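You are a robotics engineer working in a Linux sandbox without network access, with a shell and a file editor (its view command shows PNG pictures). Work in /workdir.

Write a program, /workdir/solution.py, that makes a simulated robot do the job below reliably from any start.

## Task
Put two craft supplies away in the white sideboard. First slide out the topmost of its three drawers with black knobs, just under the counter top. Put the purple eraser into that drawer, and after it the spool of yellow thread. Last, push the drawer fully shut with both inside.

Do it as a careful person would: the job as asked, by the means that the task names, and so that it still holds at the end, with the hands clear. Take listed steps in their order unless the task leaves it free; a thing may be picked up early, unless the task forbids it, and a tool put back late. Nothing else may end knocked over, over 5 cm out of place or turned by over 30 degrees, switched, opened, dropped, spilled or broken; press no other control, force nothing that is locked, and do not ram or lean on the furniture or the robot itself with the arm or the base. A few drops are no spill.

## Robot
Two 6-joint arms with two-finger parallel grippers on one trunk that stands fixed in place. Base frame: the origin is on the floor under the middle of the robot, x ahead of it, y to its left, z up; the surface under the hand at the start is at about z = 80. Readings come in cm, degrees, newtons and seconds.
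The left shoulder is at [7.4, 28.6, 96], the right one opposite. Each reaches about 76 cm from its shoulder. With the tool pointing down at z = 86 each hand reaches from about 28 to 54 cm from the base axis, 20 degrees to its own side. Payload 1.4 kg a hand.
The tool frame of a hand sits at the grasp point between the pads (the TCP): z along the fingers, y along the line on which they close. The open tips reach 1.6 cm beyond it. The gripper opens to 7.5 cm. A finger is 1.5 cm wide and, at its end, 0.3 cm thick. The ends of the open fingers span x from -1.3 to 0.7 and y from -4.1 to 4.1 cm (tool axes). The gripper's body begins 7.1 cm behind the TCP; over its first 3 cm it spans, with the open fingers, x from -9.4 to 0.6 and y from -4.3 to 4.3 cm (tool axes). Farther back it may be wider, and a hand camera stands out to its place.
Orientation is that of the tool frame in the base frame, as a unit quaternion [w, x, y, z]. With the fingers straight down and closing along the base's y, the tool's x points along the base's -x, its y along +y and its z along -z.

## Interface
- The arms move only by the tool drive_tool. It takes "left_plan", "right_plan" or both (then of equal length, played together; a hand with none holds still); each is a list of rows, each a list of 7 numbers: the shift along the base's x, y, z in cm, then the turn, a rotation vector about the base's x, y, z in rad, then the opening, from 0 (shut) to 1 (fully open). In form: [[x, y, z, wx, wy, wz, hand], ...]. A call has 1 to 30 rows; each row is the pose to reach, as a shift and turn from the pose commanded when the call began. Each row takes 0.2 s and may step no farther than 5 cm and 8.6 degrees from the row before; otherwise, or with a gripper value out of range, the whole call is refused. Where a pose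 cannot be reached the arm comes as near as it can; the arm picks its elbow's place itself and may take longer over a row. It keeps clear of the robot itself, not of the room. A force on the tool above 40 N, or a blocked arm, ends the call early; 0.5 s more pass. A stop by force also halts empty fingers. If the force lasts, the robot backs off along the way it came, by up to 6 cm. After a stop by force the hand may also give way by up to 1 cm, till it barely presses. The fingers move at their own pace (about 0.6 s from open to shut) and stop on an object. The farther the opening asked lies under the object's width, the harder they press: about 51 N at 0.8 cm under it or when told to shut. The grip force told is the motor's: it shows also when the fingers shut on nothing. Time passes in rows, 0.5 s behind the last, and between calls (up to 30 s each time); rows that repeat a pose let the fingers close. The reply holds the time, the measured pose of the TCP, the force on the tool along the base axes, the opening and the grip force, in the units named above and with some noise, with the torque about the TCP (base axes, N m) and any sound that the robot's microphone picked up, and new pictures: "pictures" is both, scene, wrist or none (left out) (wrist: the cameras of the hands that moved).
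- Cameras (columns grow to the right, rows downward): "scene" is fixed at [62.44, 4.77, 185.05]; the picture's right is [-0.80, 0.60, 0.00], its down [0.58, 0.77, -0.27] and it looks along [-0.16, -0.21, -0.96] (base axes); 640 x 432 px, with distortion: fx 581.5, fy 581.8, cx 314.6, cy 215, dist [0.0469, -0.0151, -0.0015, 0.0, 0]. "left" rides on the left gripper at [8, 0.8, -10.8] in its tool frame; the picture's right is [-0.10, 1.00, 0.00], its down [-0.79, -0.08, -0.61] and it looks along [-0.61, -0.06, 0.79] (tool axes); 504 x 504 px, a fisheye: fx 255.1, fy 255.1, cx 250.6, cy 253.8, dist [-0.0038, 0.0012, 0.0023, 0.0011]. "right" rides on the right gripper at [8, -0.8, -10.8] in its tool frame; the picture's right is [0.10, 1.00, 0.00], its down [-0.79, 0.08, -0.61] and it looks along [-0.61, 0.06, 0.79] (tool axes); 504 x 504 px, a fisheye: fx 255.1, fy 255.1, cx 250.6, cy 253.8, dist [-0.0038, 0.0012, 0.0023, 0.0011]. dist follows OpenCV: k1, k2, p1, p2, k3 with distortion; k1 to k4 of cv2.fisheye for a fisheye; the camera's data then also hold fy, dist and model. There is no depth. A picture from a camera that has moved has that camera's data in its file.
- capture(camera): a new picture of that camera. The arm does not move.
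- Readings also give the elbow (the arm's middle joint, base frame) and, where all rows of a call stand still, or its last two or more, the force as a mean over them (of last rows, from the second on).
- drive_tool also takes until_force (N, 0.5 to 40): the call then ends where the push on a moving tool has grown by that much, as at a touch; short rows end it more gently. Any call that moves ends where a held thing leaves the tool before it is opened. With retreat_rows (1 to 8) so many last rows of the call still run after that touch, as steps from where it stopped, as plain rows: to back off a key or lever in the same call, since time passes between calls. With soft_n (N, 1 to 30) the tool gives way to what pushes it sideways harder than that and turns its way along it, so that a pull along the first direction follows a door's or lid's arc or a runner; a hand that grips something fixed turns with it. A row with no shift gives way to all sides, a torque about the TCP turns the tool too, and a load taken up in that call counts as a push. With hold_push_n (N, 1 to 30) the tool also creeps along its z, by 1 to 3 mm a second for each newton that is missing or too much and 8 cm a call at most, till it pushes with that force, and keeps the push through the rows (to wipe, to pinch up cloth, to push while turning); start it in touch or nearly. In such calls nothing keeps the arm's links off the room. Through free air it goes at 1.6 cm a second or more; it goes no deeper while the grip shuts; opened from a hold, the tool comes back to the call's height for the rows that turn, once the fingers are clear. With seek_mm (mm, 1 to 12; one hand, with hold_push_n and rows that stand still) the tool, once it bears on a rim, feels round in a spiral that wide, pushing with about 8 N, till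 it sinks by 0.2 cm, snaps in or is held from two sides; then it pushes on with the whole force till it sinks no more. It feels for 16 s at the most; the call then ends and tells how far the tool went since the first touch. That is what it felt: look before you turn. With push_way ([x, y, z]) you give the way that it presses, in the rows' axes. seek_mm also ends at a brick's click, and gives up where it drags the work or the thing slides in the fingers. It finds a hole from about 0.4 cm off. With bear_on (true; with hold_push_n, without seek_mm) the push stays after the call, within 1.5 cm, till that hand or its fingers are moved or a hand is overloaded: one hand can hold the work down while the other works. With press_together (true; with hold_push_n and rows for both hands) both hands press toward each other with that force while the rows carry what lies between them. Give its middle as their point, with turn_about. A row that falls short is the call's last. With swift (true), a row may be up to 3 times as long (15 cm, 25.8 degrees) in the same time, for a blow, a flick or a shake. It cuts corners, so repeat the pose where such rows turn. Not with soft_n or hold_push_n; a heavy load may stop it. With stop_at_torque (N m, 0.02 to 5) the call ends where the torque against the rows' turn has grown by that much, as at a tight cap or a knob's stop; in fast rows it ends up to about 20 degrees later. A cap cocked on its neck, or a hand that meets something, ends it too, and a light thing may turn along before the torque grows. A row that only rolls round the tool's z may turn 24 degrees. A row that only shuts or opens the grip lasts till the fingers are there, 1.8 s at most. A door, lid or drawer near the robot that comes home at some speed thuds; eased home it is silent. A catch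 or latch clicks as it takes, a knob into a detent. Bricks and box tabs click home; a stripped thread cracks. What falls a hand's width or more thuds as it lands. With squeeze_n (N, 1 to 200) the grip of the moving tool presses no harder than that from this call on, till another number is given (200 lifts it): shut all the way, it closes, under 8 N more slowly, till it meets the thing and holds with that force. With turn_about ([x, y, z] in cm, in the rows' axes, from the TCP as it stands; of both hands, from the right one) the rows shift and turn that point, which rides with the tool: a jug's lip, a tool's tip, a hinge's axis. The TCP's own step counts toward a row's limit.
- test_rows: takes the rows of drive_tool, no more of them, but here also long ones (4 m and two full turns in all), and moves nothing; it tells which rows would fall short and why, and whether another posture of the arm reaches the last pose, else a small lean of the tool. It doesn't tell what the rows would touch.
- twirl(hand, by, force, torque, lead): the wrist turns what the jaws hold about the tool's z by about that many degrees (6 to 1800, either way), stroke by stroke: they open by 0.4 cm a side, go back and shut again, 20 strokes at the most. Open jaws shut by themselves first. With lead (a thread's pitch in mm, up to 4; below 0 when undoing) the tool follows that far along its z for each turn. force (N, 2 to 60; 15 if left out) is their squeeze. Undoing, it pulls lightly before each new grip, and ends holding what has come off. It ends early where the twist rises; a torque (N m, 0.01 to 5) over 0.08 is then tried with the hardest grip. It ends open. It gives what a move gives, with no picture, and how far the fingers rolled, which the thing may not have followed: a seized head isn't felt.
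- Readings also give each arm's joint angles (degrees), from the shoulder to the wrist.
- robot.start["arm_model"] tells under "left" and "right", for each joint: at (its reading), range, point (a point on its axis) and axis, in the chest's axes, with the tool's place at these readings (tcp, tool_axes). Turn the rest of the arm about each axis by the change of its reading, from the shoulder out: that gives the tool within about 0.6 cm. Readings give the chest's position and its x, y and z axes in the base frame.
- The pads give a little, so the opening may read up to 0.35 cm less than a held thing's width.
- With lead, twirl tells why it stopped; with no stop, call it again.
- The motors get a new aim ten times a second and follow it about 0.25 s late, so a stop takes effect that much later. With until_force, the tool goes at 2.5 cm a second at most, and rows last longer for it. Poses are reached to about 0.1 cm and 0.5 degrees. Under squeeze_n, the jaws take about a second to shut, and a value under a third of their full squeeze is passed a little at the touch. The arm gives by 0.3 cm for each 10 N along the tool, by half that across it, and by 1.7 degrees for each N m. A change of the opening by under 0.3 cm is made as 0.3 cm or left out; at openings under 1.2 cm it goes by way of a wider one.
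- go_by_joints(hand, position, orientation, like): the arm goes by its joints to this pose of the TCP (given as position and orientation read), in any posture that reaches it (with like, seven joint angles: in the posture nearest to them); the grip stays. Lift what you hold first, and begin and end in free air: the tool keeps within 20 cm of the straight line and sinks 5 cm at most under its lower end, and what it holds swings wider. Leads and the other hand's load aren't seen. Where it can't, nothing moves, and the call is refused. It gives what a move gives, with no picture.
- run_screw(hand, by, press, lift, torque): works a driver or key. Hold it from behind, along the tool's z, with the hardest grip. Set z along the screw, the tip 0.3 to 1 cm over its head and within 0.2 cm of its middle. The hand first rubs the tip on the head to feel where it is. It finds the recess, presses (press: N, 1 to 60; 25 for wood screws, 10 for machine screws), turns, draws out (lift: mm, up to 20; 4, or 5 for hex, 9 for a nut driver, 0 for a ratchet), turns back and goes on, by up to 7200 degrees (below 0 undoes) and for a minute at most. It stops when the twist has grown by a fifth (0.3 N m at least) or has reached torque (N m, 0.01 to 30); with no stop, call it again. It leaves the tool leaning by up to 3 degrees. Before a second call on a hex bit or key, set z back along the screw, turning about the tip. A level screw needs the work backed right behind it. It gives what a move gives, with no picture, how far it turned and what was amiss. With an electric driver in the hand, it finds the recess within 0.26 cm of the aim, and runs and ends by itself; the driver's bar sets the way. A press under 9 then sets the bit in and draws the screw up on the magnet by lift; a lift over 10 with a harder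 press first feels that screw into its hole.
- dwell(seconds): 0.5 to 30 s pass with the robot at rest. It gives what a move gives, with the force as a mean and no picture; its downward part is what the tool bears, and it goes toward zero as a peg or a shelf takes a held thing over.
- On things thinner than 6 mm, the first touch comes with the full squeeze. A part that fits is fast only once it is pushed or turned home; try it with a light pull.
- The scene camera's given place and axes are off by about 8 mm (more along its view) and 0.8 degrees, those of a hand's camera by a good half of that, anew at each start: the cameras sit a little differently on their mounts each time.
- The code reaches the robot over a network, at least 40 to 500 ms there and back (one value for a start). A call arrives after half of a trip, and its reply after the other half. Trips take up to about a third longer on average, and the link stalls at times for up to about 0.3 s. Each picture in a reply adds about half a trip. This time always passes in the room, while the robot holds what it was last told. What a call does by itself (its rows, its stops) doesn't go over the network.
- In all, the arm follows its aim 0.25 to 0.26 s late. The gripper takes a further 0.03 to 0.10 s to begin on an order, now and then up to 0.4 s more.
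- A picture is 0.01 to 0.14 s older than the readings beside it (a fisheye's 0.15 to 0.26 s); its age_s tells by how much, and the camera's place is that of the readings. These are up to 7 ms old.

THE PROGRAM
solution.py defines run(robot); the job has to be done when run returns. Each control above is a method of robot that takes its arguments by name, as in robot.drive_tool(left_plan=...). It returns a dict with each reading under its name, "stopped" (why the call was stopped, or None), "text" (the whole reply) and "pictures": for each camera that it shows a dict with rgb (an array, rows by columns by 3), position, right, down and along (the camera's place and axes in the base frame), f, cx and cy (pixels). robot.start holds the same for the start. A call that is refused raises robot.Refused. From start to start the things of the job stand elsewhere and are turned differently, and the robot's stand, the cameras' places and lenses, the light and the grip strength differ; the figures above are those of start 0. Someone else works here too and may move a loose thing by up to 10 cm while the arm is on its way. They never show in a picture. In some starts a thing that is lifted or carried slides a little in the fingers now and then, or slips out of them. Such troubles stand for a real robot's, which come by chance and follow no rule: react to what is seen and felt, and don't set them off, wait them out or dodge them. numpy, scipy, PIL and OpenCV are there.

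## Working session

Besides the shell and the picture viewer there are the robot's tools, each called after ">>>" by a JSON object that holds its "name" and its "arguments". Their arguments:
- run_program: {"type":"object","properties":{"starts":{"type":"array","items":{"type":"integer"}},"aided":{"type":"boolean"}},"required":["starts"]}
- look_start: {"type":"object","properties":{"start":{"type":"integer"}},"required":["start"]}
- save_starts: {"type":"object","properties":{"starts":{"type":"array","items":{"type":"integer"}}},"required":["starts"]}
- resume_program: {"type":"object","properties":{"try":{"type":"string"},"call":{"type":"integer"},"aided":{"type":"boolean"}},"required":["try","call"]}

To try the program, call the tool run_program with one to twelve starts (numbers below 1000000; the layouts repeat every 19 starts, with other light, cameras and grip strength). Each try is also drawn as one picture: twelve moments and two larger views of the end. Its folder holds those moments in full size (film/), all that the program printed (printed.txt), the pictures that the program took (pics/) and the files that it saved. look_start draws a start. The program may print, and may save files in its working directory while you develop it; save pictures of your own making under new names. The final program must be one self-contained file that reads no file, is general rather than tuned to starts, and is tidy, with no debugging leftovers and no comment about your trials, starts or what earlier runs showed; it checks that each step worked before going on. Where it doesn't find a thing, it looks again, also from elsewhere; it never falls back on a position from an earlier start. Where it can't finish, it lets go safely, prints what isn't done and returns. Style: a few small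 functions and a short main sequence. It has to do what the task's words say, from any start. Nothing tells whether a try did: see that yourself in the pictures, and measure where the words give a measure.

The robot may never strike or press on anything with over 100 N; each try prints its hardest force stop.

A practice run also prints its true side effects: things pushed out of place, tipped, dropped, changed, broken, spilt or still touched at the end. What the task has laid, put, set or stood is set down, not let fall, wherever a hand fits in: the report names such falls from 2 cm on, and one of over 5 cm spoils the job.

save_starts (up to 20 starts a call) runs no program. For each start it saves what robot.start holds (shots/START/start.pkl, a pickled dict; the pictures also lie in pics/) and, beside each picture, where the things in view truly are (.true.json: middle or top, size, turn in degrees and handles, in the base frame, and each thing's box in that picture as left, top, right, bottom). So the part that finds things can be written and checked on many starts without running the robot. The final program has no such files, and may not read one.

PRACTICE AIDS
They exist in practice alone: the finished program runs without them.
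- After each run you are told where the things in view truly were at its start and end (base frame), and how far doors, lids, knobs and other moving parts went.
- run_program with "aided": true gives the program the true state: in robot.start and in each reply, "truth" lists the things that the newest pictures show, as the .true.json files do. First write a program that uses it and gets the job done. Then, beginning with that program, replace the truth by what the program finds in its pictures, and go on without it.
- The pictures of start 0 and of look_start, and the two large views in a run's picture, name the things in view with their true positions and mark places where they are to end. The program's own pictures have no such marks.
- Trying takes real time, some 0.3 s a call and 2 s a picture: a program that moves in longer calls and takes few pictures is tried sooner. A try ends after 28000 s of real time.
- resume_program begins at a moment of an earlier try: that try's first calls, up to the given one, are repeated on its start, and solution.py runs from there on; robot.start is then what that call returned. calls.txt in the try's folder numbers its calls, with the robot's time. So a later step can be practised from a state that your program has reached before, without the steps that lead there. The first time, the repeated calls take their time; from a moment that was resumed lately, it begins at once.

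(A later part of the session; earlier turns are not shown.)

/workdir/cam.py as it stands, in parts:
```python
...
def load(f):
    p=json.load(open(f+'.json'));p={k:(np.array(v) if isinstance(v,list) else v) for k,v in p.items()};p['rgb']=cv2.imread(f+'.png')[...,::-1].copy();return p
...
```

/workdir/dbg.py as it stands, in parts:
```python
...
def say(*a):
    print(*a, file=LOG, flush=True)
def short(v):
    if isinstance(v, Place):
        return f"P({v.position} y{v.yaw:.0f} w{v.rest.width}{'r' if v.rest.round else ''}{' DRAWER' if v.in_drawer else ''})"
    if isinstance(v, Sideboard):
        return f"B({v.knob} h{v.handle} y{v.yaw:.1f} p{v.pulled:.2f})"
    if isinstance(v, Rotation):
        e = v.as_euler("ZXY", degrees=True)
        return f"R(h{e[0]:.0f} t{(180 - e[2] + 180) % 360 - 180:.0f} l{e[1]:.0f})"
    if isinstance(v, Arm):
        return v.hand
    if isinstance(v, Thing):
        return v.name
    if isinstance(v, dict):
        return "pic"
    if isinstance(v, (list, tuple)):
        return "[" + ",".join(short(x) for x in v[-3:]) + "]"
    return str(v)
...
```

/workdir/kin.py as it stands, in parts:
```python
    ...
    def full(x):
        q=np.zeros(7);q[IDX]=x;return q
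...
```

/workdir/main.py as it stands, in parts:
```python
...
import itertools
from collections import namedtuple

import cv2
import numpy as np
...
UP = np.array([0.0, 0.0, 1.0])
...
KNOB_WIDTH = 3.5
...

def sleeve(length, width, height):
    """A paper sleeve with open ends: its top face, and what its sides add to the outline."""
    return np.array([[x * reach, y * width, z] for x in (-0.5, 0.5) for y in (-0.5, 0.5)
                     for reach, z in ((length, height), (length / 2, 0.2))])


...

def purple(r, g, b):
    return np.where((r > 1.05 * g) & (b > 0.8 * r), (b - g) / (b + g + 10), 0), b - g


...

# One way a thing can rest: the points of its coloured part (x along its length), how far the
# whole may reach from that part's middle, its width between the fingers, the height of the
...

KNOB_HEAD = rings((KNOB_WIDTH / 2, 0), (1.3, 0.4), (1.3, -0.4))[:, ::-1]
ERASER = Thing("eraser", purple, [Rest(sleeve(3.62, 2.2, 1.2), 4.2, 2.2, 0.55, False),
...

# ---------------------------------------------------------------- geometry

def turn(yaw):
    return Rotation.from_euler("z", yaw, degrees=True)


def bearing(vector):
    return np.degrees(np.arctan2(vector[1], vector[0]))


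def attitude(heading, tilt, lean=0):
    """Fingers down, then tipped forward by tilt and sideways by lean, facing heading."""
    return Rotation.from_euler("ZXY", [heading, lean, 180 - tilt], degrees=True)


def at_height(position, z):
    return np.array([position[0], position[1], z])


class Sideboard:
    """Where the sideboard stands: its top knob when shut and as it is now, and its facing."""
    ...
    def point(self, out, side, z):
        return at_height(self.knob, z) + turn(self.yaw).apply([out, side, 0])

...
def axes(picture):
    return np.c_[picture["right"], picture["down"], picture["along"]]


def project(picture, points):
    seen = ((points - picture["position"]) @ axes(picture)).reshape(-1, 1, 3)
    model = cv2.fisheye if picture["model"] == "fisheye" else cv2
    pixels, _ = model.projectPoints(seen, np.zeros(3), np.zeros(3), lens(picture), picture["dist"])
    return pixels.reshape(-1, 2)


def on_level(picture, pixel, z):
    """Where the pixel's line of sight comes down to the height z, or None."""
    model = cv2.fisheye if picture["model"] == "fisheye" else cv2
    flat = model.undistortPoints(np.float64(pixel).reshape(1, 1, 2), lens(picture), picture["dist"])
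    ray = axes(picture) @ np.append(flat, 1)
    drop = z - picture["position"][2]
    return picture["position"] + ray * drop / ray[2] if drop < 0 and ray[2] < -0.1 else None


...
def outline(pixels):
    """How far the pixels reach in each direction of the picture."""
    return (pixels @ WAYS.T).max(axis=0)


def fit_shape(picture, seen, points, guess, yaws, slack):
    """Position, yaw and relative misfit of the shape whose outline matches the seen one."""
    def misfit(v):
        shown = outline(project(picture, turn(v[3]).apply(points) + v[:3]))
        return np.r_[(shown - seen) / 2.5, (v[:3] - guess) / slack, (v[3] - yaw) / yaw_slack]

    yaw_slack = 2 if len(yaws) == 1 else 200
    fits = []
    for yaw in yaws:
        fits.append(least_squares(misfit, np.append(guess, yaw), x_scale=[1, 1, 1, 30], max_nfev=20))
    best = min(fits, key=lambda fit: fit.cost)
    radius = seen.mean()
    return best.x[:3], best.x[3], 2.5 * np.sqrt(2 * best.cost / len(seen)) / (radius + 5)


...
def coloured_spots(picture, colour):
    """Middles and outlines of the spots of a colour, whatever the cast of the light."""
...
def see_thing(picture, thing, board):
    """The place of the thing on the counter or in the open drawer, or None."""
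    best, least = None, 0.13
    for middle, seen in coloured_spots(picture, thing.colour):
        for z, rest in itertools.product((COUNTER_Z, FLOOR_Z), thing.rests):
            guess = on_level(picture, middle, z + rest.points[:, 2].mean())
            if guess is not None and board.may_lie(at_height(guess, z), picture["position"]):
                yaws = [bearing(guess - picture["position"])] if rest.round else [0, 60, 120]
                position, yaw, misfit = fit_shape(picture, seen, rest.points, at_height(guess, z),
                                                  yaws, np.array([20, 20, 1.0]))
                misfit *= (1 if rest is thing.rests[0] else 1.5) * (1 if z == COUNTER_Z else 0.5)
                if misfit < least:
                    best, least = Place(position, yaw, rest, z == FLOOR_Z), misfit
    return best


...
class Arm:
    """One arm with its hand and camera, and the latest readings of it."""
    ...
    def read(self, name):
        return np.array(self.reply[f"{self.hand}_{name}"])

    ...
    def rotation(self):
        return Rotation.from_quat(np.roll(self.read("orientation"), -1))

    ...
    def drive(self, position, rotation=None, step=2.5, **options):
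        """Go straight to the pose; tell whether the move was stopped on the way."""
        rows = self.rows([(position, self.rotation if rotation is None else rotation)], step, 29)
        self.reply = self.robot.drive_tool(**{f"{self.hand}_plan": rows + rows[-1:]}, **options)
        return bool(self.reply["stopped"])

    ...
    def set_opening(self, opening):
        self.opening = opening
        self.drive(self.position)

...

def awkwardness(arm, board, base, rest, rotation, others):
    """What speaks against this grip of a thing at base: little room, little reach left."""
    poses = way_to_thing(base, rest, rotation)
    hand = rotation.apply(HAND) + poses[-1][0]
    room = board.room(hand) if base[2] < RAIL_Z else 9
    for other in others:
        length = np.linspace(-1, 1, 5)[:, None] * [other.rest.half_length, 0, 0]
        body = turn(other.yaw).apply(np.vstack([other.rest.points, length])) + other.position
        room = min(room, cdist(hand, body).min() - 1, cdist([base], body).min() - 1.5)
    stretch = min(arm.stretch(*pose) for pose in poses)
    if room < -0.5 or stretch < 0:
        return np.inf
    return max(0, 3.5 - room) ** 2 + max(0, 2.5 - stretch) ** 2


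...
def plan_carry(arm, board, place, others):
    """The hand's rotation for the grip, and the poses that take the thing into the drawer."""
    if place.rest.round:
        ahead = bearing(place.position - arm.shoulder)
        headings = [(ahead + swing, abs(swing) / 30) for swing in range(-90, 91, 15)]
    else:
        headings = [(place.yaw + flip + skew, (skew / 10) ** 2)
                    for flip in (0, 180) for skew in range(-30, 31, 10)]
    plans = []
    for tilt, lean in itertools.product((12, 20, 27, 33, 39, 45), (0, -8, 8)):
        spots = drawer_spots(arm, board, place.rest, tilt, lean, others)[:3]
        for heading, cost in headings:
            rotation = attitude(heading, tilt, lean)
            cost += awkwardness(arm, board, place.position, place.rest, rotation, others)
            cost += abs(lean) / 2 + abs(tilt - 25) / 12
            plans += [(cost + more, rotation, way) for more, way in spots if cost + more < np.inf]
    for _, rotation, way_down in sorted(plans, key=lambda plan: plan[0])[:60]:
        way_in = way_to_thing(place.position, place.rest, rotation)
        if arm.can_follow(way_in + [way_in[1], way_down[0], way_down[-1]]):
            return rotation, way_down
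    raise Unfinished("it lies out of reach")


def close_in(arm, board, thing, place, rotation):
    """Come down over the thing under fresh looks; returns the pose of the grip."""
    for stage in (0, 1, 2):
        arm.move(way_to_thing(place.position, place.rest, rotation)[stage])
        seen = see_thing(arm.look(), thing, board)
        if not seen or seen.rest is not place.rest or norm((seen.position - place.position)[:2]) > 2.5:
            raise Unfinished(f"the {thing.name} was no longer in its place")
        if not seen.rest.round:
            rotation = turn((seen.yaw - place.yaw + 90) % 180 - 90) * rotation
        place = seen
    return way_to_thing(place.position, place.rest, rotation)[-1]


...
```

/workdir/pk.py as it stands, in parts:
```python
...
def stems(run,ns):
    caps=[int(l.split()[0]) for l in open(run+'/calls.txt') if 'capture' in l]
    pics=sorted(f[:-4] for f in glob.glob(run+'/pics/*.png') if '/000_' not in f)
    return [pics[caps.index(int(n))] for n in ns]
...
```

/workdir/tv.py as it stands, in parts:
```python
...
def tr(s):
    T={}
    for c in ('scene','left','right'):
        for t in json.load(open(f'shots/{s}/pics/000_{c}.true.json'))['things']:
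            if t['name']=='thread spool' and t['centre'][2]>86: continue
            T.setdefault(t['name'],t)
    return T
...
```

View /workdir/tmp/a.png

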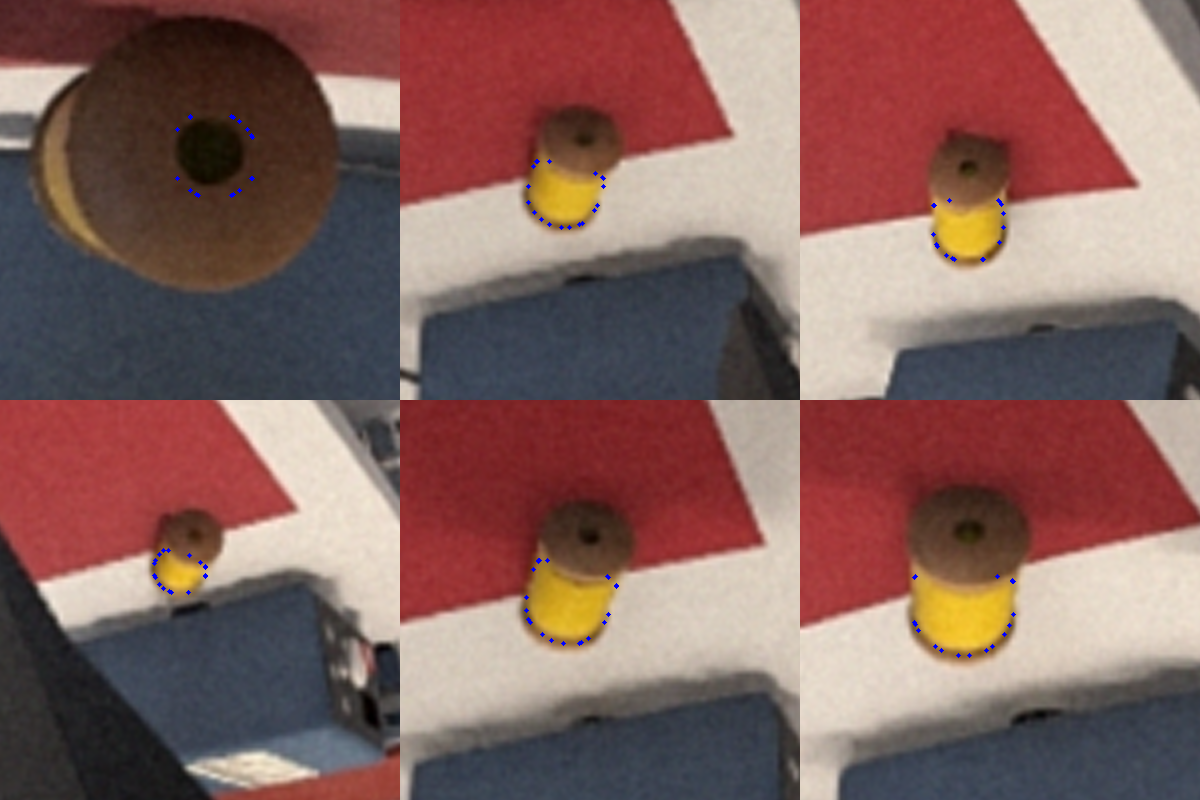

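```bash
cd /workdir && awk '/INJECTED/{n++} n==1' runs/021_start4/log.txt | grep -v "see_thing spool" | cut -c1-200 | sed -n '1,60p'
```

```text
INJECTED DROP
 59 capture right er[50.3, -39.3, 80.6]y62.0 th[60.7, -36.8, 82.2]y115.0
>> carry right [[[ 47.2  -37.08  90.38],R(h46 t12 l0)],[[ 43.03 -24.99  87.  ],R(h46 t12 l0)],[[ 43.03 -24.99  62.81],R(h46 t12 l0)]] 2.2
 60 r t70.1 n3 d[ 0.28 -0.15  0.99] -> [49.17, -41.11, 91.12] F[-4.7, 0.7, -0.9] op0.0/37  
<< carry = False
 61 r t71.5 n4 d[-0.93 -0.92  5.85] -> [48.35, -41.6, 96.54] F[-3.6, 1.9, -3.0] op0.0/37  
 62 r t72.9 n2 d[0. 0. 0.] -> [48.37, -41.61, 96.69] F[-4.1, 1.9, -1.6] op7.46/0  
>> stow right B([ 50.6  -29.24  65.13] h[ 34.33 -13.56  66.67] y136.0 p22.59) eraser
 63 r t73.8 n2 d[0. 0. 0.] -> [48.37, -41.61, 96.69] F[-3.4, 2.0, -1.6] op7.46/0  
 65 r t76.5 n10 d[-6.46  3.7  -2.69] -> [41.9, -38.29, 93.75] F[3.6, -1.7, 0.9] op7.46/0  
 66 capture right er[50.3, -39.3, 80.6]y62.0 th[60.7, -36.8, 82.2]y115.0
   see_thing eraser = P([ 47.22 -39.37  79.86] y59 w2.2) 0.1s
 67 r t77.7 n2 d[0.   0.   0.25] -> [41.85, -38.23, 93.84] F[2.0, -0.9, -0.8] op7.46/0  
 69 r t79.1 n4 d[-6.33  1.52  0.16] -> [35.78, -36.83, 94.4] F[3.6, -2.6, 1.2] op7.46/0  
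 70 capture right er[50.3, -39.3, 80.6]y62.0 th[60.7, -36.8, 82.2]y115.0
   see_thing eraser = P([ 46.32 -39.61  79.49] y60 w2.2) 0.1s
   plan_carry = [R(h60 t12 l0),[[[ 43.03 -24.99  67.81],R(h46 t12 l0)],[[ 43.03 -24.99  62.81],R(h46 t12 l0)],[[ 43.03 -24.99  59.86],R(h46 t12 l0)]]] 1.2s
>> close_in right B([ 50.6  -29.24  65.13] h[ 34.33 -13.56  66.67] y136.0 p22.59) eraser P([ 46.32 -39.61  79.49] y60 w2.2) R(h60 t12 l0)
 72 r t82.8 n12 d[ 9.4  -4.74  0.08] -> [44.82, -41.35, 94.56] F[-6.5, 2.0, -2.0] op7.46/0  
 73 capture right er[50.3, -39.3, 80.6]y62.0 th[60.7, -36.8, 82.2]y115.0
   see_thing eraser = P([ 48.06 -40.24  79.67] y56 w2.2) 0.1s
 74 r t85.3 n4 d[ 2.55  0.09 -4.79] -> [47.55, -41.3, 89.79] F[2.2, -1.3, 2.3] op7.46/0  
 75 capture right er[50.3, -39.3, 80.6]y62.0 th[60.7, -36.8, 82.2]y115.0
   see_thing eraser = P([ 48.6  -40.05  79.73] y56 w2.2) 0.1s
 76 r t86.8 n4 d[ 0.95  1.09 -4.85] -> [48.46, -40.3, 84.81] F[-0.1, -1.2, 1.8] op7.46/0  
 77 capture right er[50.3, -39.3, 80.6]y62.0 th[60.7, -36.8, 82.2]y115.0
   see_thing eraser = P([ 48.89 -40.18  79.62] y58 w2.2) 0.1s
<< close_in = [[ 48.79 -40.34  81.88],R(h58 t12 l-0)]
>> grip_thing right [2.2,0.55,False] [ 48.79 -40.34  81.88] R(h58 t12 l-0)
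 78 r t88.2 n3 d[ 0.33 -0.04 -1.13] -> [48.86, -40.36, 83.82] F[-1.5, 0.0, 2.3] op5.98/0  
 79 r t89.4 n2 d[0. 0. 0.] -> [48.87, -40.34, 83.82] F[-2.1, 0.6, 1.4] op4.06/0  
   lower 82.48273457547333 from [ 48.87 -40.34  83.82] z: 83.46 83.14 82.85 82.56 to [ 48.88 -40.31  82.56] = False op 4.06
 84 r t94.4 n2 d[0. 0. 0.] -> [48.88, -40.31, 82.53] F[-2.1, 0.7, 1.0] op3.07/0  
   lower 81.88273457547334 from [ 48.88 -40.31  82.53] z: 82.35 82.03 81.68 to [ 48.83 -40.28  81.68] = False op 3.07
 88 r t99.3 n2 d[0. 0. 0.] -> [49.05, -40.35, 81.53] F[3.2, -1.7, 1.6] op2.11/53  
<< grip_thing = None
 89 capture right er[50.3, -39.2, 80.7]y63.0 th[60.7, -36.8, 82.2]y115.0
>> carry right [[[ 47.2  -37.08  90.03],R(h46 t12 l0)],[[ 43.03 -24.99  87.  ],R(h46 t12 l0)],[[ 43.03 -24.99  62.81],R(h46 t12 l0)]] 2.2
 90 r t101.4 n5 d[0.  0.  8.5] -> [48.42, -40.27, 88.95] F[-0.1, -0.2, 0.4] op0.0/41  stopped in row 5 (right hand): the held thing left the tool; the commanded pose is now the measured one
<< carry = False
 91 r t102.8 n4 d[-0.55 -1.08  5.88] -> [47.77, -41.04, 93.95] F[0.6, 0.2, -1.0] op0.0/41  
 92 r t104.1 n2 d[0.   0.   0.05] -> [47.82, -41.11, 94.29] F[1.0, -0.5, -1.3] op7.46/0  
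>> stow right B([ 50.6  -29.24  65.13] h[ 34.33 -13.56  66.67] y136.0 p22.59) eraser
 93 r t105.1 n2 d[0. 0. 0.] -> [47.82, -41.11, 94.29] F[0.3, 0.3, -1.1] op7.46/0  
 95 r t108.0 n11 d[-5.91  3.2  -0.29] -> [42.06, -38.29, 94.48] F[3.1, -1.6, 0.3] op7.46/0  
 96 capture right er[49.8, -41.1, 80.6]y52.0 th[60.7, -36.8, 82.2]y115.0
   see_thing eraser = P([ 46.65 -40.85  79.74] y51 w2.2) 0.1s
 97 r t109.1 n2 d[0. 0. 0.] -> [42.07, -38.29, 94.48] F[3.2, -1.3, 0.8] op7.46/0  
 99 r t110.6 n4 d[-7.02  0.54 -0.48] -> [35.33, -37.59, 94.2] F[3.8, -0.3, 1.3] op7.46/0  
100 capture right er[49.8, -41.1, 80.6]y52.0 th[60.7, -36.8, 82.2]y115.0
   see_thing eraser = P([ 45.86 -41.34  79.15] y60 w2.2) 0.1s
   plan_carry = [R(h60 t12 l0),[[[ 43.03 -24.99  67.81],R(h46 t12 l0)],[[ 43.03 -24.99  62.81],R(h46 t12 l0)],[[ 43.03 -24.99  59.86],R(h46 t12 l0)]]] 1.3s
>> close_in right B([ 50.6  -29.24  65.13] h[ 34.33 -13.56  66.67] y136.0 p22.59) eraser P([ 45.86 -41.34  79.15] y60 w2.2) R(h60 t12 l0)
102 r t114.3 n12 d[ 9.39 -5.71 -0.05] -> [44.19, -43.22, 94.22] F[-7.7, 2.5, -2.9] op7.46/0  
103 capture right er[49.8, -41.1, 80.6]y52.0 th[60.7, -36.8, 82.2]y115.0
   see_thing eraser = P([ 47.48 -42.06  79.81] y48 w2.2) 0.1s
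104 r t115.6 n3 d[ 2.47  0.24 -4.31] -> [46.73, -43.01, 89.93] F[-2.5, -0.6, -0.6] op7.46/0  
105 capture right er[49.8, -41.1, 80.6]y52.0 th[60.7, -36.8, 82.2]y115.0
   see_thing eraser = P([ 48.08 -41.63  79.71] y48 w2.2) 0.1s
106 r t117.2 n4 d[ 1.23  1.24 -5.  ] -> [48.34, -41.95, 85.3] F[0.0, -0.3, 1.3] op7.46/0  
```

```bash
cd /workdir && python - <<'E'
s=open('main.py').read()
old=s[s.index('def sleeve('):s.index('def purple(')]
new='''# A shape gives the points that make up its outline for an eye, both in the shape's own axes.

def rings(*radii_and_heights):
    angles = np.linspace(0, 2 * np.pi, 24, endpoint=False)
    return np.vstack([np.c_[r * np.cos(angles), r * np.sin(angles), np.full(24, h)]
                      for r, h in radii_and_heights])


def knob_head(eye):
    return rings((KNOB_WIDTH / 2, 0), (1.3, 0.4), (1.3, -0.4))[:, ::-1]


def sleeve(width, height, eye):
    """The eraser's paper sleeve, open at the ends: its top face, and what its sides add."""
    return np.array([[x * reach, y * width, z] for x in (-0.5, 0.5) for y in (-0.5, 0.5)
                     for reach, z in ((3.62, height), (1.81, 0.2))])


def thread(eye):
    """The thread that the nearer flange leaves in sight, with z along the spool from its middle."""
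    x, y, _ = rings((1.18, 0))[np.arange(-6, 7)].T
    hidden = (np.sqrt(1.4 ** 2 - y ** 2) - x) * abs(eye[2]) / norm(eye[:2])
    ends = [np.full(len(x), -1.75), np.maximum(1.75 - hidden, -1.75)]
    return turn(bearing(eye)).apply(np.vstack([np.c_[x, y, z * np.sign(eye[2])] for z in ends]))


def upright_spool(eye):
    return thread(eye - 2.2 * UP) + 2.2 * UP


def lying_spool(eye):
    return thread((eye - 1.4 * UP)[::-1])[:, ::-1] + 1.4 * UP


'''
s=s.replace(old,new)
old=s[s.index('# One way a thing can rest'):s.index('# ---------------------------------------------------------------- geometry')]
new='''# One way a thing can rest: the shape of its coloured part (x along its length), the room that
# the whole may take around that part, and the height of the fingertips in the grip.
Rest = namedtuple("Rest", "shape length width height grip_height")
Thing = namedtuple("Thing", "name colour rests")
Place = namedtuple("Place", "position yaw rest in_drawer")

ERASER = Thing("eraser", purple, [Rest(partial(sleeve, 2.2, 1.2), 8.4, 2.2, 1.2, 0.55),
                                  Rest(partial(sleeve, 1.2, 2.2), 8.4, 1.2, 2.2, 1.0)])
SPOOL = Thing("spool", yellow, [Rest(upright_spool, 2.7, 2.7, 4.4, 1.6),
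                                Rest(lying_spool, 4.4, 2.6, 2.8, 0.7)])


def is_round(rest):
    return rest.length == rest.width


'''
s=s.replace(old,new)
s=s.replace("from collections import namedtuple\n","from collections import namedtuple\nfrom functools import partial\n")
s=s.replace("def fit_shape(picture, seen, points, guess, yaws, slack):","def fit_shape(picture, seen, shape, guess, yaws, slack):")
s=s.replace("""        shown = outline(project(picture, turn(v[3]).apply(points) + v[:3]))
""","""        points = shape(turn(-v[3]).apply(picture["position"] - v[:3]))
        shown = outline(project(picture, turn(v[3]).apply(points) + v[:3]))
""")
s=s.replace("KNOB_HEAD","knob_head")
s=s.replace("z + rest.points[:, 2].mean())","z + rest.height / 2)")
s=s.replace("""                yaws = [bearing(guess - picture["position"])] if rest.round else [0, 60, 120]
                position, yaw, misfit = fit_shape(picture, seen, rest.points, at_height(guess, z),""","""                yaws = [0] if is_round(rest) else [0, 60, 120]
                position, yaw, misfit = fit_shape(picture, seen, rest.shape, at_height(guess, z),""")
s=s.replace("""        length = np.linspace(-1, 1, 5)[:, None] * [other.rest.half_length, 0, 0]
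        body = turn(other.yaw).apply(np.vstack([other.rest.points, length])) + other.position
        room = min(room, cdist(hand, body).min() - 1, cdist([base], body).min() - 1.5)
""","""        room = min(room, distance(hand, other) - 1, distance([base], other) - 1.5)
""")
s=s.replace('''def awkwardness(''','''def distance(points, place):
    """The least distance of the points from the thing at this place, taken as a rounded body."""
    _, length, width, height, _ = place.rest
    core = [[x * (length - width), 0, z * (height - width / 2)]
            for x in np.linspace(-0.5, 0.5, 5) for z in (0, 0.5, 1)]
    return cdist(points, turn(place.yaw).apply(core) + place.position).min() - width / 2


def awkwardness(''')
s=s.replace("place.rest.round","is_round(place.rest)").replace("seen.rest.round","is_round(seen.rest)")
open('main.py','w').write(s)
d=open('dbg.py').read()
d=d.replace("{'r' if v.rest.round else ''}","{'r' if is_round(v.rest) else ''}").replace("""    if isinstance(v, Sideboard):""","""    if isinstance(v, Rest):
        return f"w{v.width}"
    if isinstance(v, Sideboard):""")
open('dbg.py','w').write(d)
E
cp tmp/main_v7.py old7.py
cat > t10.py <<'E'
# old vs new spool estimates on the aided runs' pictures
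import sys,glob,re,numpy as np,cam,pk,main as N,old7 as O
np.set_printoptions(precision=2,suppress=True,linewidth=200)
rows=[]
for d in sorted(glob.glob('runs/019*')+glob.glob('runs/021*')+glob.glob('runs/018*')):
    L=open(d+'/log.txt').read()
    m=re.search(r'>> stow right B\(\[(.*?)\] h\[(.*?)\] y([\d.]+)',L)
    f=lambda t:np.array([float(x) for x in t.split()])
    caps=re.findall(r'(\d+) capture right .*?th(\[.*?\])y(-?[\d.]+)\n +see_thing',L)[:40]
    for n,t,yaw in caps:
        p=cam.load(pk.stems(d,[n])[0]);t=np.array(eval(t));r=[]
        for M in (O,N):
            b=M.Sideboard(f(m[1]),float(m[3]));b.handle=f(m[2])
            fits=[];fs=M.fit_shape
            def spy(*a): x=fs(*a);fits.append(x);return x
            M.fit_shape=spy;pl=M.see_thing(p,M.SPOOL,b);M.fit_shape=fs
            r.append(None if pl is None else (pl.position,M.SPOOL.rests.index(pl.rest),[x[2] for x in fits if x[0] is pl.position][0],pl.yaw))
        rows.append((d[5:],n,t,np.linalg.norm(p['position']-t),r))
import pickle;pickle.dump(rows,open('tmp/t10.pkl','wb'))
up=[x for x in rows if abs(x[2][2]-82.2)<.2]
for lo,hi in ((0,15),(15,22),(22,50)):
    s=[x for x in up if lo<x[3]<=hi]
    ok=[x for x in s if x[4][0] and x[4][1] and x[4][0][1]==0 and x[4][1][1]==0]
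    print(lo,hi,len(s),'old up',sum(bool(x[4][0]) and x[4][0][1]==0 for x in s),'new up',sum(bool(x[4][1]) and x[4][1][1]==0 for x in s),'new lying',sum(bool(x[4][1]) and x[4][1][1]==1 for x in s),
      'new-old',np.mean([x[4][1][0]-x[4][0][0] for x in ok],0),'sd',np.std([x[4][1][0]-x[4][0][0] for x in ok],0),'misfit',np.mean([[x[4][0][2],x[4][1][2]] for x in ok],0)*100)
for x in rows:
    if abs(x[2][2]-81.4)<.2 and int(x[1])<200 or x[2][2]<70: print(x[0],x[1],x[2],round(x[3]),*[None if r is None else (r[0],r[1],round(r[2],3),round(r[3])) for r in x[4][1:]])
E
python t10.py | sed 's/array//g; s/np.float64//g'
```

```text
Traceback (most recent call last):
  File "/workdir/t10.py", line 17, in <module>
    r.append(None if pl is None else (pl.position,M.SPOOL.rests.index(pl.rest),[x[2] for x in fits if x[0] is pl.position][0],pl.yaw))
                                                  ~~~~~~~~~~~~~~~~~~~^^^^^^^^^
ValueError: operands could not be broadcast together with shapes (15,3) (48,3) 
```

```bash
cd /workdir && sed -i 's/M.SPOOL.rests.index(pl.rest)/int(pl.rest is M.SPOOL.rests[1])/' t10.py && python t10.py | sed 's/array//g; s/np.float64//g'
```

```text
0 15 18 old up 18 new up 18 new lying 0 new-old [ 0.3   0.08 -0.22] sd [0.21 0.07 0.11] misfit [2.61 3.13]
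15 22 40 old up 32 new up 33 new lying 0 new-old [ 0.23  0.11 -0.19] sd [0.23 0.16 0.19] misfit [3.2  3.35]
22 50 123 old up 96 new up 101 new lying 0 new-old [ 0.28  0.07 -0.24] sd [0.23 0.12 0.19] misfit [3.88 3.62]
018_start23 119 [ 50.9 -16.9  59.7] 19 (([ 49.42, -17.2 ,  56.68]), 0, (0.041), 0)
018_start25 112 [55.5  4.4 59.7] 17 (([54.61,  4.17, 57.06]), 0, (0.03), 0)
018_start30 111 [55.3  3.8 59.7] 17 (([56.3 ,  4.47, 57.05]), 0, (0.033), 0)
018_start32 130 [52.6 -5.4 59.7] 19 (([52.62, -5.46, 57.04]), 0, (0.024), 0)
018_start36 105 [56.5  3.8 59.7] 18 (([56.79,  5.28, 58.06]), 0, (0.034), 0)
019_start20 113 [47.9 -3.7 59.7] 18 (([48.58, -3.88, 56.87]), 0, (0.031), 0)
019_start22 115 [57.5  6.  59.7] 16 (([58.76,  7.4 , 56.53]), 0, (0.045), 0)
019_start24 112 [53.2 -1.4 59.7] 17 (([54.44, -0.69, 57.39]), 0, (0.033), 0)
019_start26 140 [57.5  4.  59.7] 16 (([60.47,  5.37, 57.75]), 0, (0.029), 0)
019_start29 113 [57.9  5.9 59.7] 17 (([58.22,  6.32, 57.33]), 0, (0.032), 0)
021_start0 148 [ 64.4 -13.9  81.4] 36 (([ 64.34, -15.12,  79.34]), 1, (0.042), 12)
021_start0 152 [ 64.4 -13.9  81.4] 36 (([ 65.98, -14.92,  79.83]), 1, (0.032), 6)
021_start0 156 [ 64.4 -13.9  81.4] 49 (([ 61.65, -15.8 ,  79.17]), 1, (0.08), 17)
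021_start0 160 [ 64.4 -13.9  81.4] 43 (([ 66.87, -14.74,  80.05]), 1, (0.028), 7)
021_start0 164 [ 64.4 -13.9  81.4] 36 (([ 63.72, -14.99,  79.11]), 1, (0.057), 18)
021_start0 171 [ 64.4 -13.9  81.4] 31 (([ 64.82, -14.65,  79.31]), 1, (0.042), 10)
021_start0 175 [ 64.4 -13.9  81.4] 35 (([ 64.61, -14.96,  79.24]), 1, (0.046), 10)
021_start0 179 [ 64.4 -13.9  81.4] 36 (([ 65.7 , -14.94,  79.96]), 1, (0.024), 6)
021_start0 183 [ 64.4 -13.9  81.4] 49 (([ 61.54, -15.81,  79.15]), 1, (0.081), 16)
021_start0 187 [ 64.4 -13.9  81.4] 43 (([ 66.97, -14.7 ,  80.07]), 1, (0.029), 7)
021_start0 191 [ 64.4 -13.9  81.4] 36 (([ 63.55, -15.12,  79.19]), 1, (0.059), 18)
021_start0 197 [ 64.4 -13.9  81.4] 25 (([ 65.41, -14.68,  79.15]), 1, (0.041), 9)
021_start3 194 [57.3  6.6 59.7] 16 (([57.21,  6.47, 56.98]), 0, (0.054), 0)
021_start4 229 [ 50.9 -17.6  59.7] 18 (([ 50.56, -17.21,  56.15]), 0, (0.044), 0)
021_start9 190 [59.1  4.2 59.7] 17 (([60.17,  5.59, 57.21]), 0, (0.034), 0)
```

```bash
cd /workdir && python - <<'E'
import json,glob
j=json.load(open(glob.glob('shots/0/pics/*scene.true.json')[0] if glob.glob('shots/0/pics/*scene.true.json') else glob.glob('shots/0/*scene*.true.json')[0]))
for t in (j if isinstance(j,list) else j.get('things',j)):
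    if t['name'] in('eraser','thread spool'): print({k:v for k,v in t.items() if k!='box'})
E
cat > t11.py <<'E'
import pickle,numpy as np,cam,pk,main as N
np.set_printoptions(precision=2,suppress=True,linewidth=200)
rows=pickle.load(open('tmp/t10.pkl','rb'))
data=[]
for d,n,t,dist,r in rows:
    ly=abs(t[2]-81.4)<.2 and int(n)<210
    if r[1] and (ly and dist<37 or dist<26 and r[0] and r[0][1]==0 and abs(t[2]-82.2)<.2 and r[0][2]<0.05):
        p=cam.load(pk.stems('runs/'+d,[n])[0]);c=N.project(p,r[1][0][None]+[0,0,2])[0]
        m,o=min(N.coloured_spots(p,N.yellow),key=lambda s:np.linalg.norm(s[0]-c))
        data.append((p,o,ly,r[0][0] if r[0] and not ly else r[1][0],r[1][3],dist))
print(len(data))
for r_,h,R in [(1.18,1.75,1.4),(1.18,1.7,1.4),(1.18,1.65,1.4),(1.18,1.75,1.5),(1.18,1.7,1.5),(1.15,1.7,1.4),(1.15,1.7,1.45),(1.15,1.75,1.5),(1.12,1.7,1.4)]:
    def thread(eye):
        x, y, _ = N.rings((r_, 0))[np.arange(-6, 7)].T
        hidden = (np.sqrt(R ** 2 - y ** 2) - x) * abs(eye[2]) / N.norm(eye[:2])
        ends = [np.full(len(x), -h), np.maximum(h - hidden, -h)]
        return N.turn(N.bearing(eye)).apply(np.vstack([np.c_[x, y, z * np.sign(eye[2])] for z in ends]))
    N.thread=thread;U=[];L=[]
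    for p,o,ly,ref,yaw,dist in data:
        g=N.at_height(ref,80)
        pos,y,mf=N.fit_shape(p,o,N.lying_spool if ly else N.upright_spool,g,[0,10] if ly else [0],np.array([20,20,1.]))
        (L if ly else U).append(np.r_[pos-(g if ly else ref),mf*100,dist])
    U=np.array(U);print(r_,h,R,'near',U[U[:,4]<16,:4].mean(0),'far',U[U[:,4]>16,:4].mean(0),'lying',np.mean(L,0)[2:4])
E
python t11.py
```

```text
{'name': 'eraser', 'centre': [50.7, -24.5, 80.6], 'size': [6.2, 2.2, 1.2], 'yaw': -42.0, 'tilt': 0, 'foot_top_z': [80.0, 81.2]}
{'name': 'thread spool', 'centre': [65.6, -14.5, 82.2], 'size': [2.8, 2.8, 4.3], 'yaw': -65.0, 'tilt': 0, 'foot_top_z': [80.0, 84.3]}
{'name': 'thread spool', 'centre': [44.5, -78.6, 89.2], 'size': [2.8, 2.8, 4.3], 'yaw': -135.0, 'tilt': 0, 'foot_top_z': [87.0, 91.3]}
{'name': 'thread spool', 'centre': [43.9, -83.6, 89.2], 'size': [2.8, 2.8, 4.3], 'yaw': -85.0, 'tilt': 0, 'foot_top_z': [87.0, 91.3]}
81
1.18 1.75 1.4 near [ 0.3   0.08 -0.22  3.21] far [ 0.21  0.11 -0.17  3.38] lying [-0.59  4.15]
1.18 1.7 1.4 near [ 0.09  0.02 -0.1   2.84] far [-0.01  0.02  0.01  3.18] lying [-0.48  3.63]
1.18 1.65 1.4 near [-0.11 -0.03  0.03  2.54] far [-0.23 -0.08  0.19  3.1 ] lying [-0.36  3.19]
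1.18 1.75 1.5 near [ 0.12  0.03 -0.05  2.86] far [-0.04  0.01  0.11  3.14] lying [-0.3   3.02]
1.18 1.7 1.5 near [-0.08 -0.02  0.07  2.56] far [-0.26 -0.08  0.3   3.11] lying [-0.18  2.78]
1.15 1.7 1.4 near [-0.1  -0.03  0.03  2.98] far [-0.27 -0.08  0.24  3.22] lying [-0.23  3.14]
1.15 1.7 1.45 near [-0.19 -0.05  0.12  2.82] far [-0.39 -0.13  0.38  3.19] lying [-0.1   2.83]
1.15 1.75 1.5 near [-0.07 -0.02  0.07  3.03] far [-0.28 -0.08  0.33  3.23] lying [-0.08  2.81]
1.12 1.7 1.4 near [-0.3  -0.08  0.16  3.17] far [-0.51 -0.18  0.46  3.37] lying [-0.    3.01]
```

```bash
cd /workdir && sed -i 's/np.sqrt(1.4 \*\* 2 - y \*\* 2)/np.sqrt(1.5 ** 2 - y ** 2)/; s/np.full(len(x), -1.75), np.maximum(1.75 - hidden, -1.75)/np.full(len(x), -1.7), np.maximum(1.7 - hidden, -1.7)/' main.py && cat t8.py && sed -n 1,40p kin.py
```

```text
# offline plans for all layouts
import numpy as np,main as M,pickle,time,kin
from tv import tr
class R:
    def __init__(s,d): s.start=d
for s in range(19):
    d=pickle.load(open(f'shots/{s}/start.pkl','rb'));T=tr(s);K=np.array(T['top sideboard drawer']['handles'][0])
    a=M.Arm(R(d),'right');a.can_follow=lambda poses:True
    B=M.Sideboard(K,135);B.handle=K+24.5*B.out
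    e=M.Place(M.at_height(T['eraser']['centre'],80),T['eraser']['yaw'],M.ERASER.rests[0],False)
    p=M.Place(M.at_height(T['thread spool']['centre'],80),0,M.SPOOL.rests[0],False)
    o=[];t=time.time()
    def f(r): v=r.as_euler('ZXY',degrees=True);return 'h%.0f t%.0f l%.0f'%(v[0],(360-v[2])%360-180,v[1])
    r,w=M.plan_carry(a,B,e,[p]);b=M.at_height(w[-1][0],57.6);o+=[f(r),B.local(b)[:2].round(),'st%.1f'%a.stretch(*w[-1])]
    B.contents=[M.Place(b+M.turn(45).apply([1.2,0,0]),45,e.rest,True)]
    r,w=M.plan_carry(a,B,p,B.contents);b=w[-1][0];o+=['|',f(r),B.local(b)[:2].round(),f(w[-1][1]),'st%.1f'%a.stretch(*w[-1]),'room%.1f'%B.room(w[-1][1].apply(M.HAND)+b)]
    print(s,*o,'%.1fs'%(time.time()-t))
import pickle,numpy as np
from scipy.spatial.transform import Rotation as Rot
from scipy.optimize import least_squares
D=pickle.load(open('/workdir/shots/0/start.pkl','rb'))
def fk(hand,q,M=None,pts=False):
    m=(M or D['arm_model'])[hand]
    R=np.eye(3);t=np.zeros(3);P=[]
    for i in range(7):
        p=np.array(m['point'][i]);a=np.array(m['axis'][i])
        P.append(R@p+t+[0,0,96])
        if not a.any(): continue
        r=Rot.from_rotvec(a/np.linalg.norm(a)*np.radians(q[i]-m['at'][i])).as_matrix()
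        t=R@(p-r@p)+t;R=R@r
    out=(R@np.array(m['tcp'])+t+[0,0,96],R@np.array(m['tool_axes']).T)
    return out+(np.array(P),) if pts else out
IDX=[0,1,3,4,5,6]
def ik(hand,p,R,q0=None,tries=1):
    m=D['arm_model'][hand];rg=np.array(m['range'])[IDX]
    q0=np.array(m['at'] if q0 is None else q0,float)
    def full(x):
        q=np.zeros(7);q[IDX]=x;return q
    def f(x):
        a,b=fk(hand,full(x))
        return np.r_[a-p,Rot.from_matrix(b@R.T).as_rotvec()*30]
    best=None;rng=np.random.default_rng(0)
    for k in range(tries):
        x0=np.clip(q0[IDX],rg[:,0]+1,rg[:,1]-1) if k==0 else rng.uniform(rg[:,0],rg[:,1])
        s=least_squares(f,x0,bounds=(rg[:,0],rg[:,1]),max_nfev=60)
        if best is None or s.cost<best.cost: best=s
        if best.cost<1e-3:break
    return full(best.x),np.sqrt(2*best.cost)
def frame(z,x):
    z=np.array(z,float);z/=np.linalg.norm(z);x=np.array(x,float);x=x-z*(x@z);x/=np.linalg.norm(x)
    return np.c_[x,np.cross(z,x),z]
if __name__=='__main__':
    np.set_printoptions(precision=2,suppress=True)
    for h in('left','right'):
        p,R,P=fk(h,[0,0,0,90,90,90,0],pts=True);print(h,p,R,P,sep='\n')
    for s in (1,4,18):
        d=pickle.load(open(f'shots/{s}/start.pkl','rb'))
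```

```bash
cd /workdir && python t8.py | cut -c1-120 | awk 'NR%3==1 || NR==6'; cat > t12.py <<'E'
# feasibility map: which places/yaws can be picked (with IK check)
import numpy as np,main as M,pickle,kin,sys
from multiprocessing import Pool
from tv import tr
class R:
    def __init__(s,d): s.start=d
d=pickle.load(open('shots/0/start.pkl','rb'));K=np.array(tr(0)['top sideboard drawer']['handles'][0])
a=M.Arm(R(d),'right')
def cf(poses):
    q=None
    for p,r in poses[:4]:
        q,e=kin.ik('right',p,r.as_matrix(),q)
        if e>0.3: return False
    return True
a.can_follow=cf
B=M.Sideboard(K,135);B.handle=K+25*B.out
def job(x):
    out,side,rest,yaw=x
    rest={'e':M.ERASER.rests[0],'u':M.SPOOL.rests[0],'l':M.SPOOL.rests[1]}[rest]
    try: M.plan_carry(a,B,M.Place(B.point(out,side,80),yaw,rest,False),[]);return True
    except M.Unfinished: return False
if __name__=='__main__':
  with Pool() as P:
    for out in (-4,-10,-16,-22,-28):
        o=[]
        for side in (-10,-4,2,8,14,22):
            r=P.map(job,[(out,side,'u',0)]+[(out,side,'l',y) for y in range(0,180,30)])
            o.append('%2.0f,%3.0f %s|%s'%(*B.point(out,side,0)[:2],'U' if r[0] else '-',''.join('l' if x else '-' for x in r[1:])))
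        print(out,*o,sep='  ')
E
nproc; timeout 550 python t12.py
```

```text
0 h-42 t27 l0 [9. 0.] st5.4 | h15 t45 l0 [ 7. -8.] h30 t45 l0 st3.5 room2.1 0.9s
3 h-32 t33 l-0 [ 9. -2.] st5.6 | h12 t45 l0 [  7. -10.] h30 t45 l0 st1.6 room2.1 0.8s
5 h25 t39 l0 [ 9. -2.] st2.7 | h16 t27 l0 [12.  2.] h45 t27 l0 st3.2 room0.9 0.9s
6 h74 t27 l0 [9. 0.] st5.4 | h15 t45 l0 [ 7. -8.] h30 t45 l0 st3.5 room2.1 0.8s
9 h3 t27 l0 [9. 0.] st5.4 | h15 t45 l0 [ 7. -8.] h30 t45 l0 st3.5 room2.1 0.8s
12 h-52 t27 l0 [9. 0.] st5.4 | h6 t45 l0 [ 7. -8.] h30 t45 l0 st3.5 room2.1 0.8s
15 h67 t27 l0 [9. 0.] st5.4 | h8 t45 l0 [ 7. -8.] h30 t45 l0 st3.5 room2.1 0.8s
18 h14 t12 l0 [9. 2.] st15.6 | h-18 t27 l0 [ 9. -8.] h45 t27 l0 st12.8 room3.6 0.8s
2
-4  66, -3 U|lll---  62, -7 U|llllll  58,-11 U|llllll  54,-15 U|llllll  49,-20 U|llllll  44,-25 U|llllll
-10  71, -7 -|------  66,-11 U|llll-l  62,-15 U|llllll  58,-20 U|llllll  54,-24 U|llllll  48,-30 U|llllll
-16  75,-11 -|------  71,-15 U|lll--l  66,-20 U|llllll  62,-24 U|llllll  58,-28 U|llllll  52,-34 U|llllll
-22  79,-15 -|------  75,-20 -|------  71,-24 U|lll-ll  66,-28 U|llllll  62,-32 U|llllll  56,-38 U|llllll
-28  83,-20 -|------  79,-24 -|------  75,-28 -|------  71,-32 U|lll-ll  66,-37 U|llllll  61,-42 U|llllll
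```

```bash
cd /workdir && cat > t13.py <<'E'
# where each thing was gripped vs where it stood at the start (same layout)
import glob,re,sys,numpy as np
from tv import tr
for d in sorted(glob.glob('runs/*')):
    if not int(sys.argv[1])<=int(d[5:8])<=int(sys.argv[-1]): continue
    try: L=open(d+'/log.txt').read()
    except OSError: continue
    T=tr(int(d.split('start')[1])%19);o=[]
    for n,k in (('eraser','eraser'),('spool','thread spool')):
        m=re.search(r'>> close_in .*? %s P\(\[(.*?)\]'%n,L)
        if m:
            e=np.linalg.norm(np.array([float(x) for x in m[1].split()])[:2]-T[k]['centre'][:2])
            if e>3.5: o.append(f'{n} {e:.1f}')
    if o: print(d[5:],*o)
E
python t13.py 10 21; cat > inj.py <<'E'

# ======== fault injection: the spool is let go once over the counter, tipped so that it topples
_carry2 = carry
DROPPED = set()
def carry(arm, poses, width):
    if width not in DROPPED and width == 2.7:
        DROPPED.add(width)
        arm.drive(*poses[0])
        e = arm.rotation.as_euler("ZXY", degrees=True)
        t = (180 - e[2] + 180) % 360 - 180
        h = e[0] + [0, 30, -30][int(arm.robot.start["left_position"][1] * 100) % 3]
        arm.drive(arm.position - 2 * turn(e[0]).apply([1, 0, 0]) * (t > 30), attitude(h, t - 33 if t > 20 else t + 33, 12))
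        arm.set_opening(5.0)
        arm.set_opening(0)
        say("INJECTED DROP")
    return _carry2(arm, poses, width)
E
cat main.py dbg.py inj.py > solution.py
```

```text
015_start1 spool 5.4
016_start7 spool 3.6
019_start26 spool 5.2
021_start4 eraser 3.9
```

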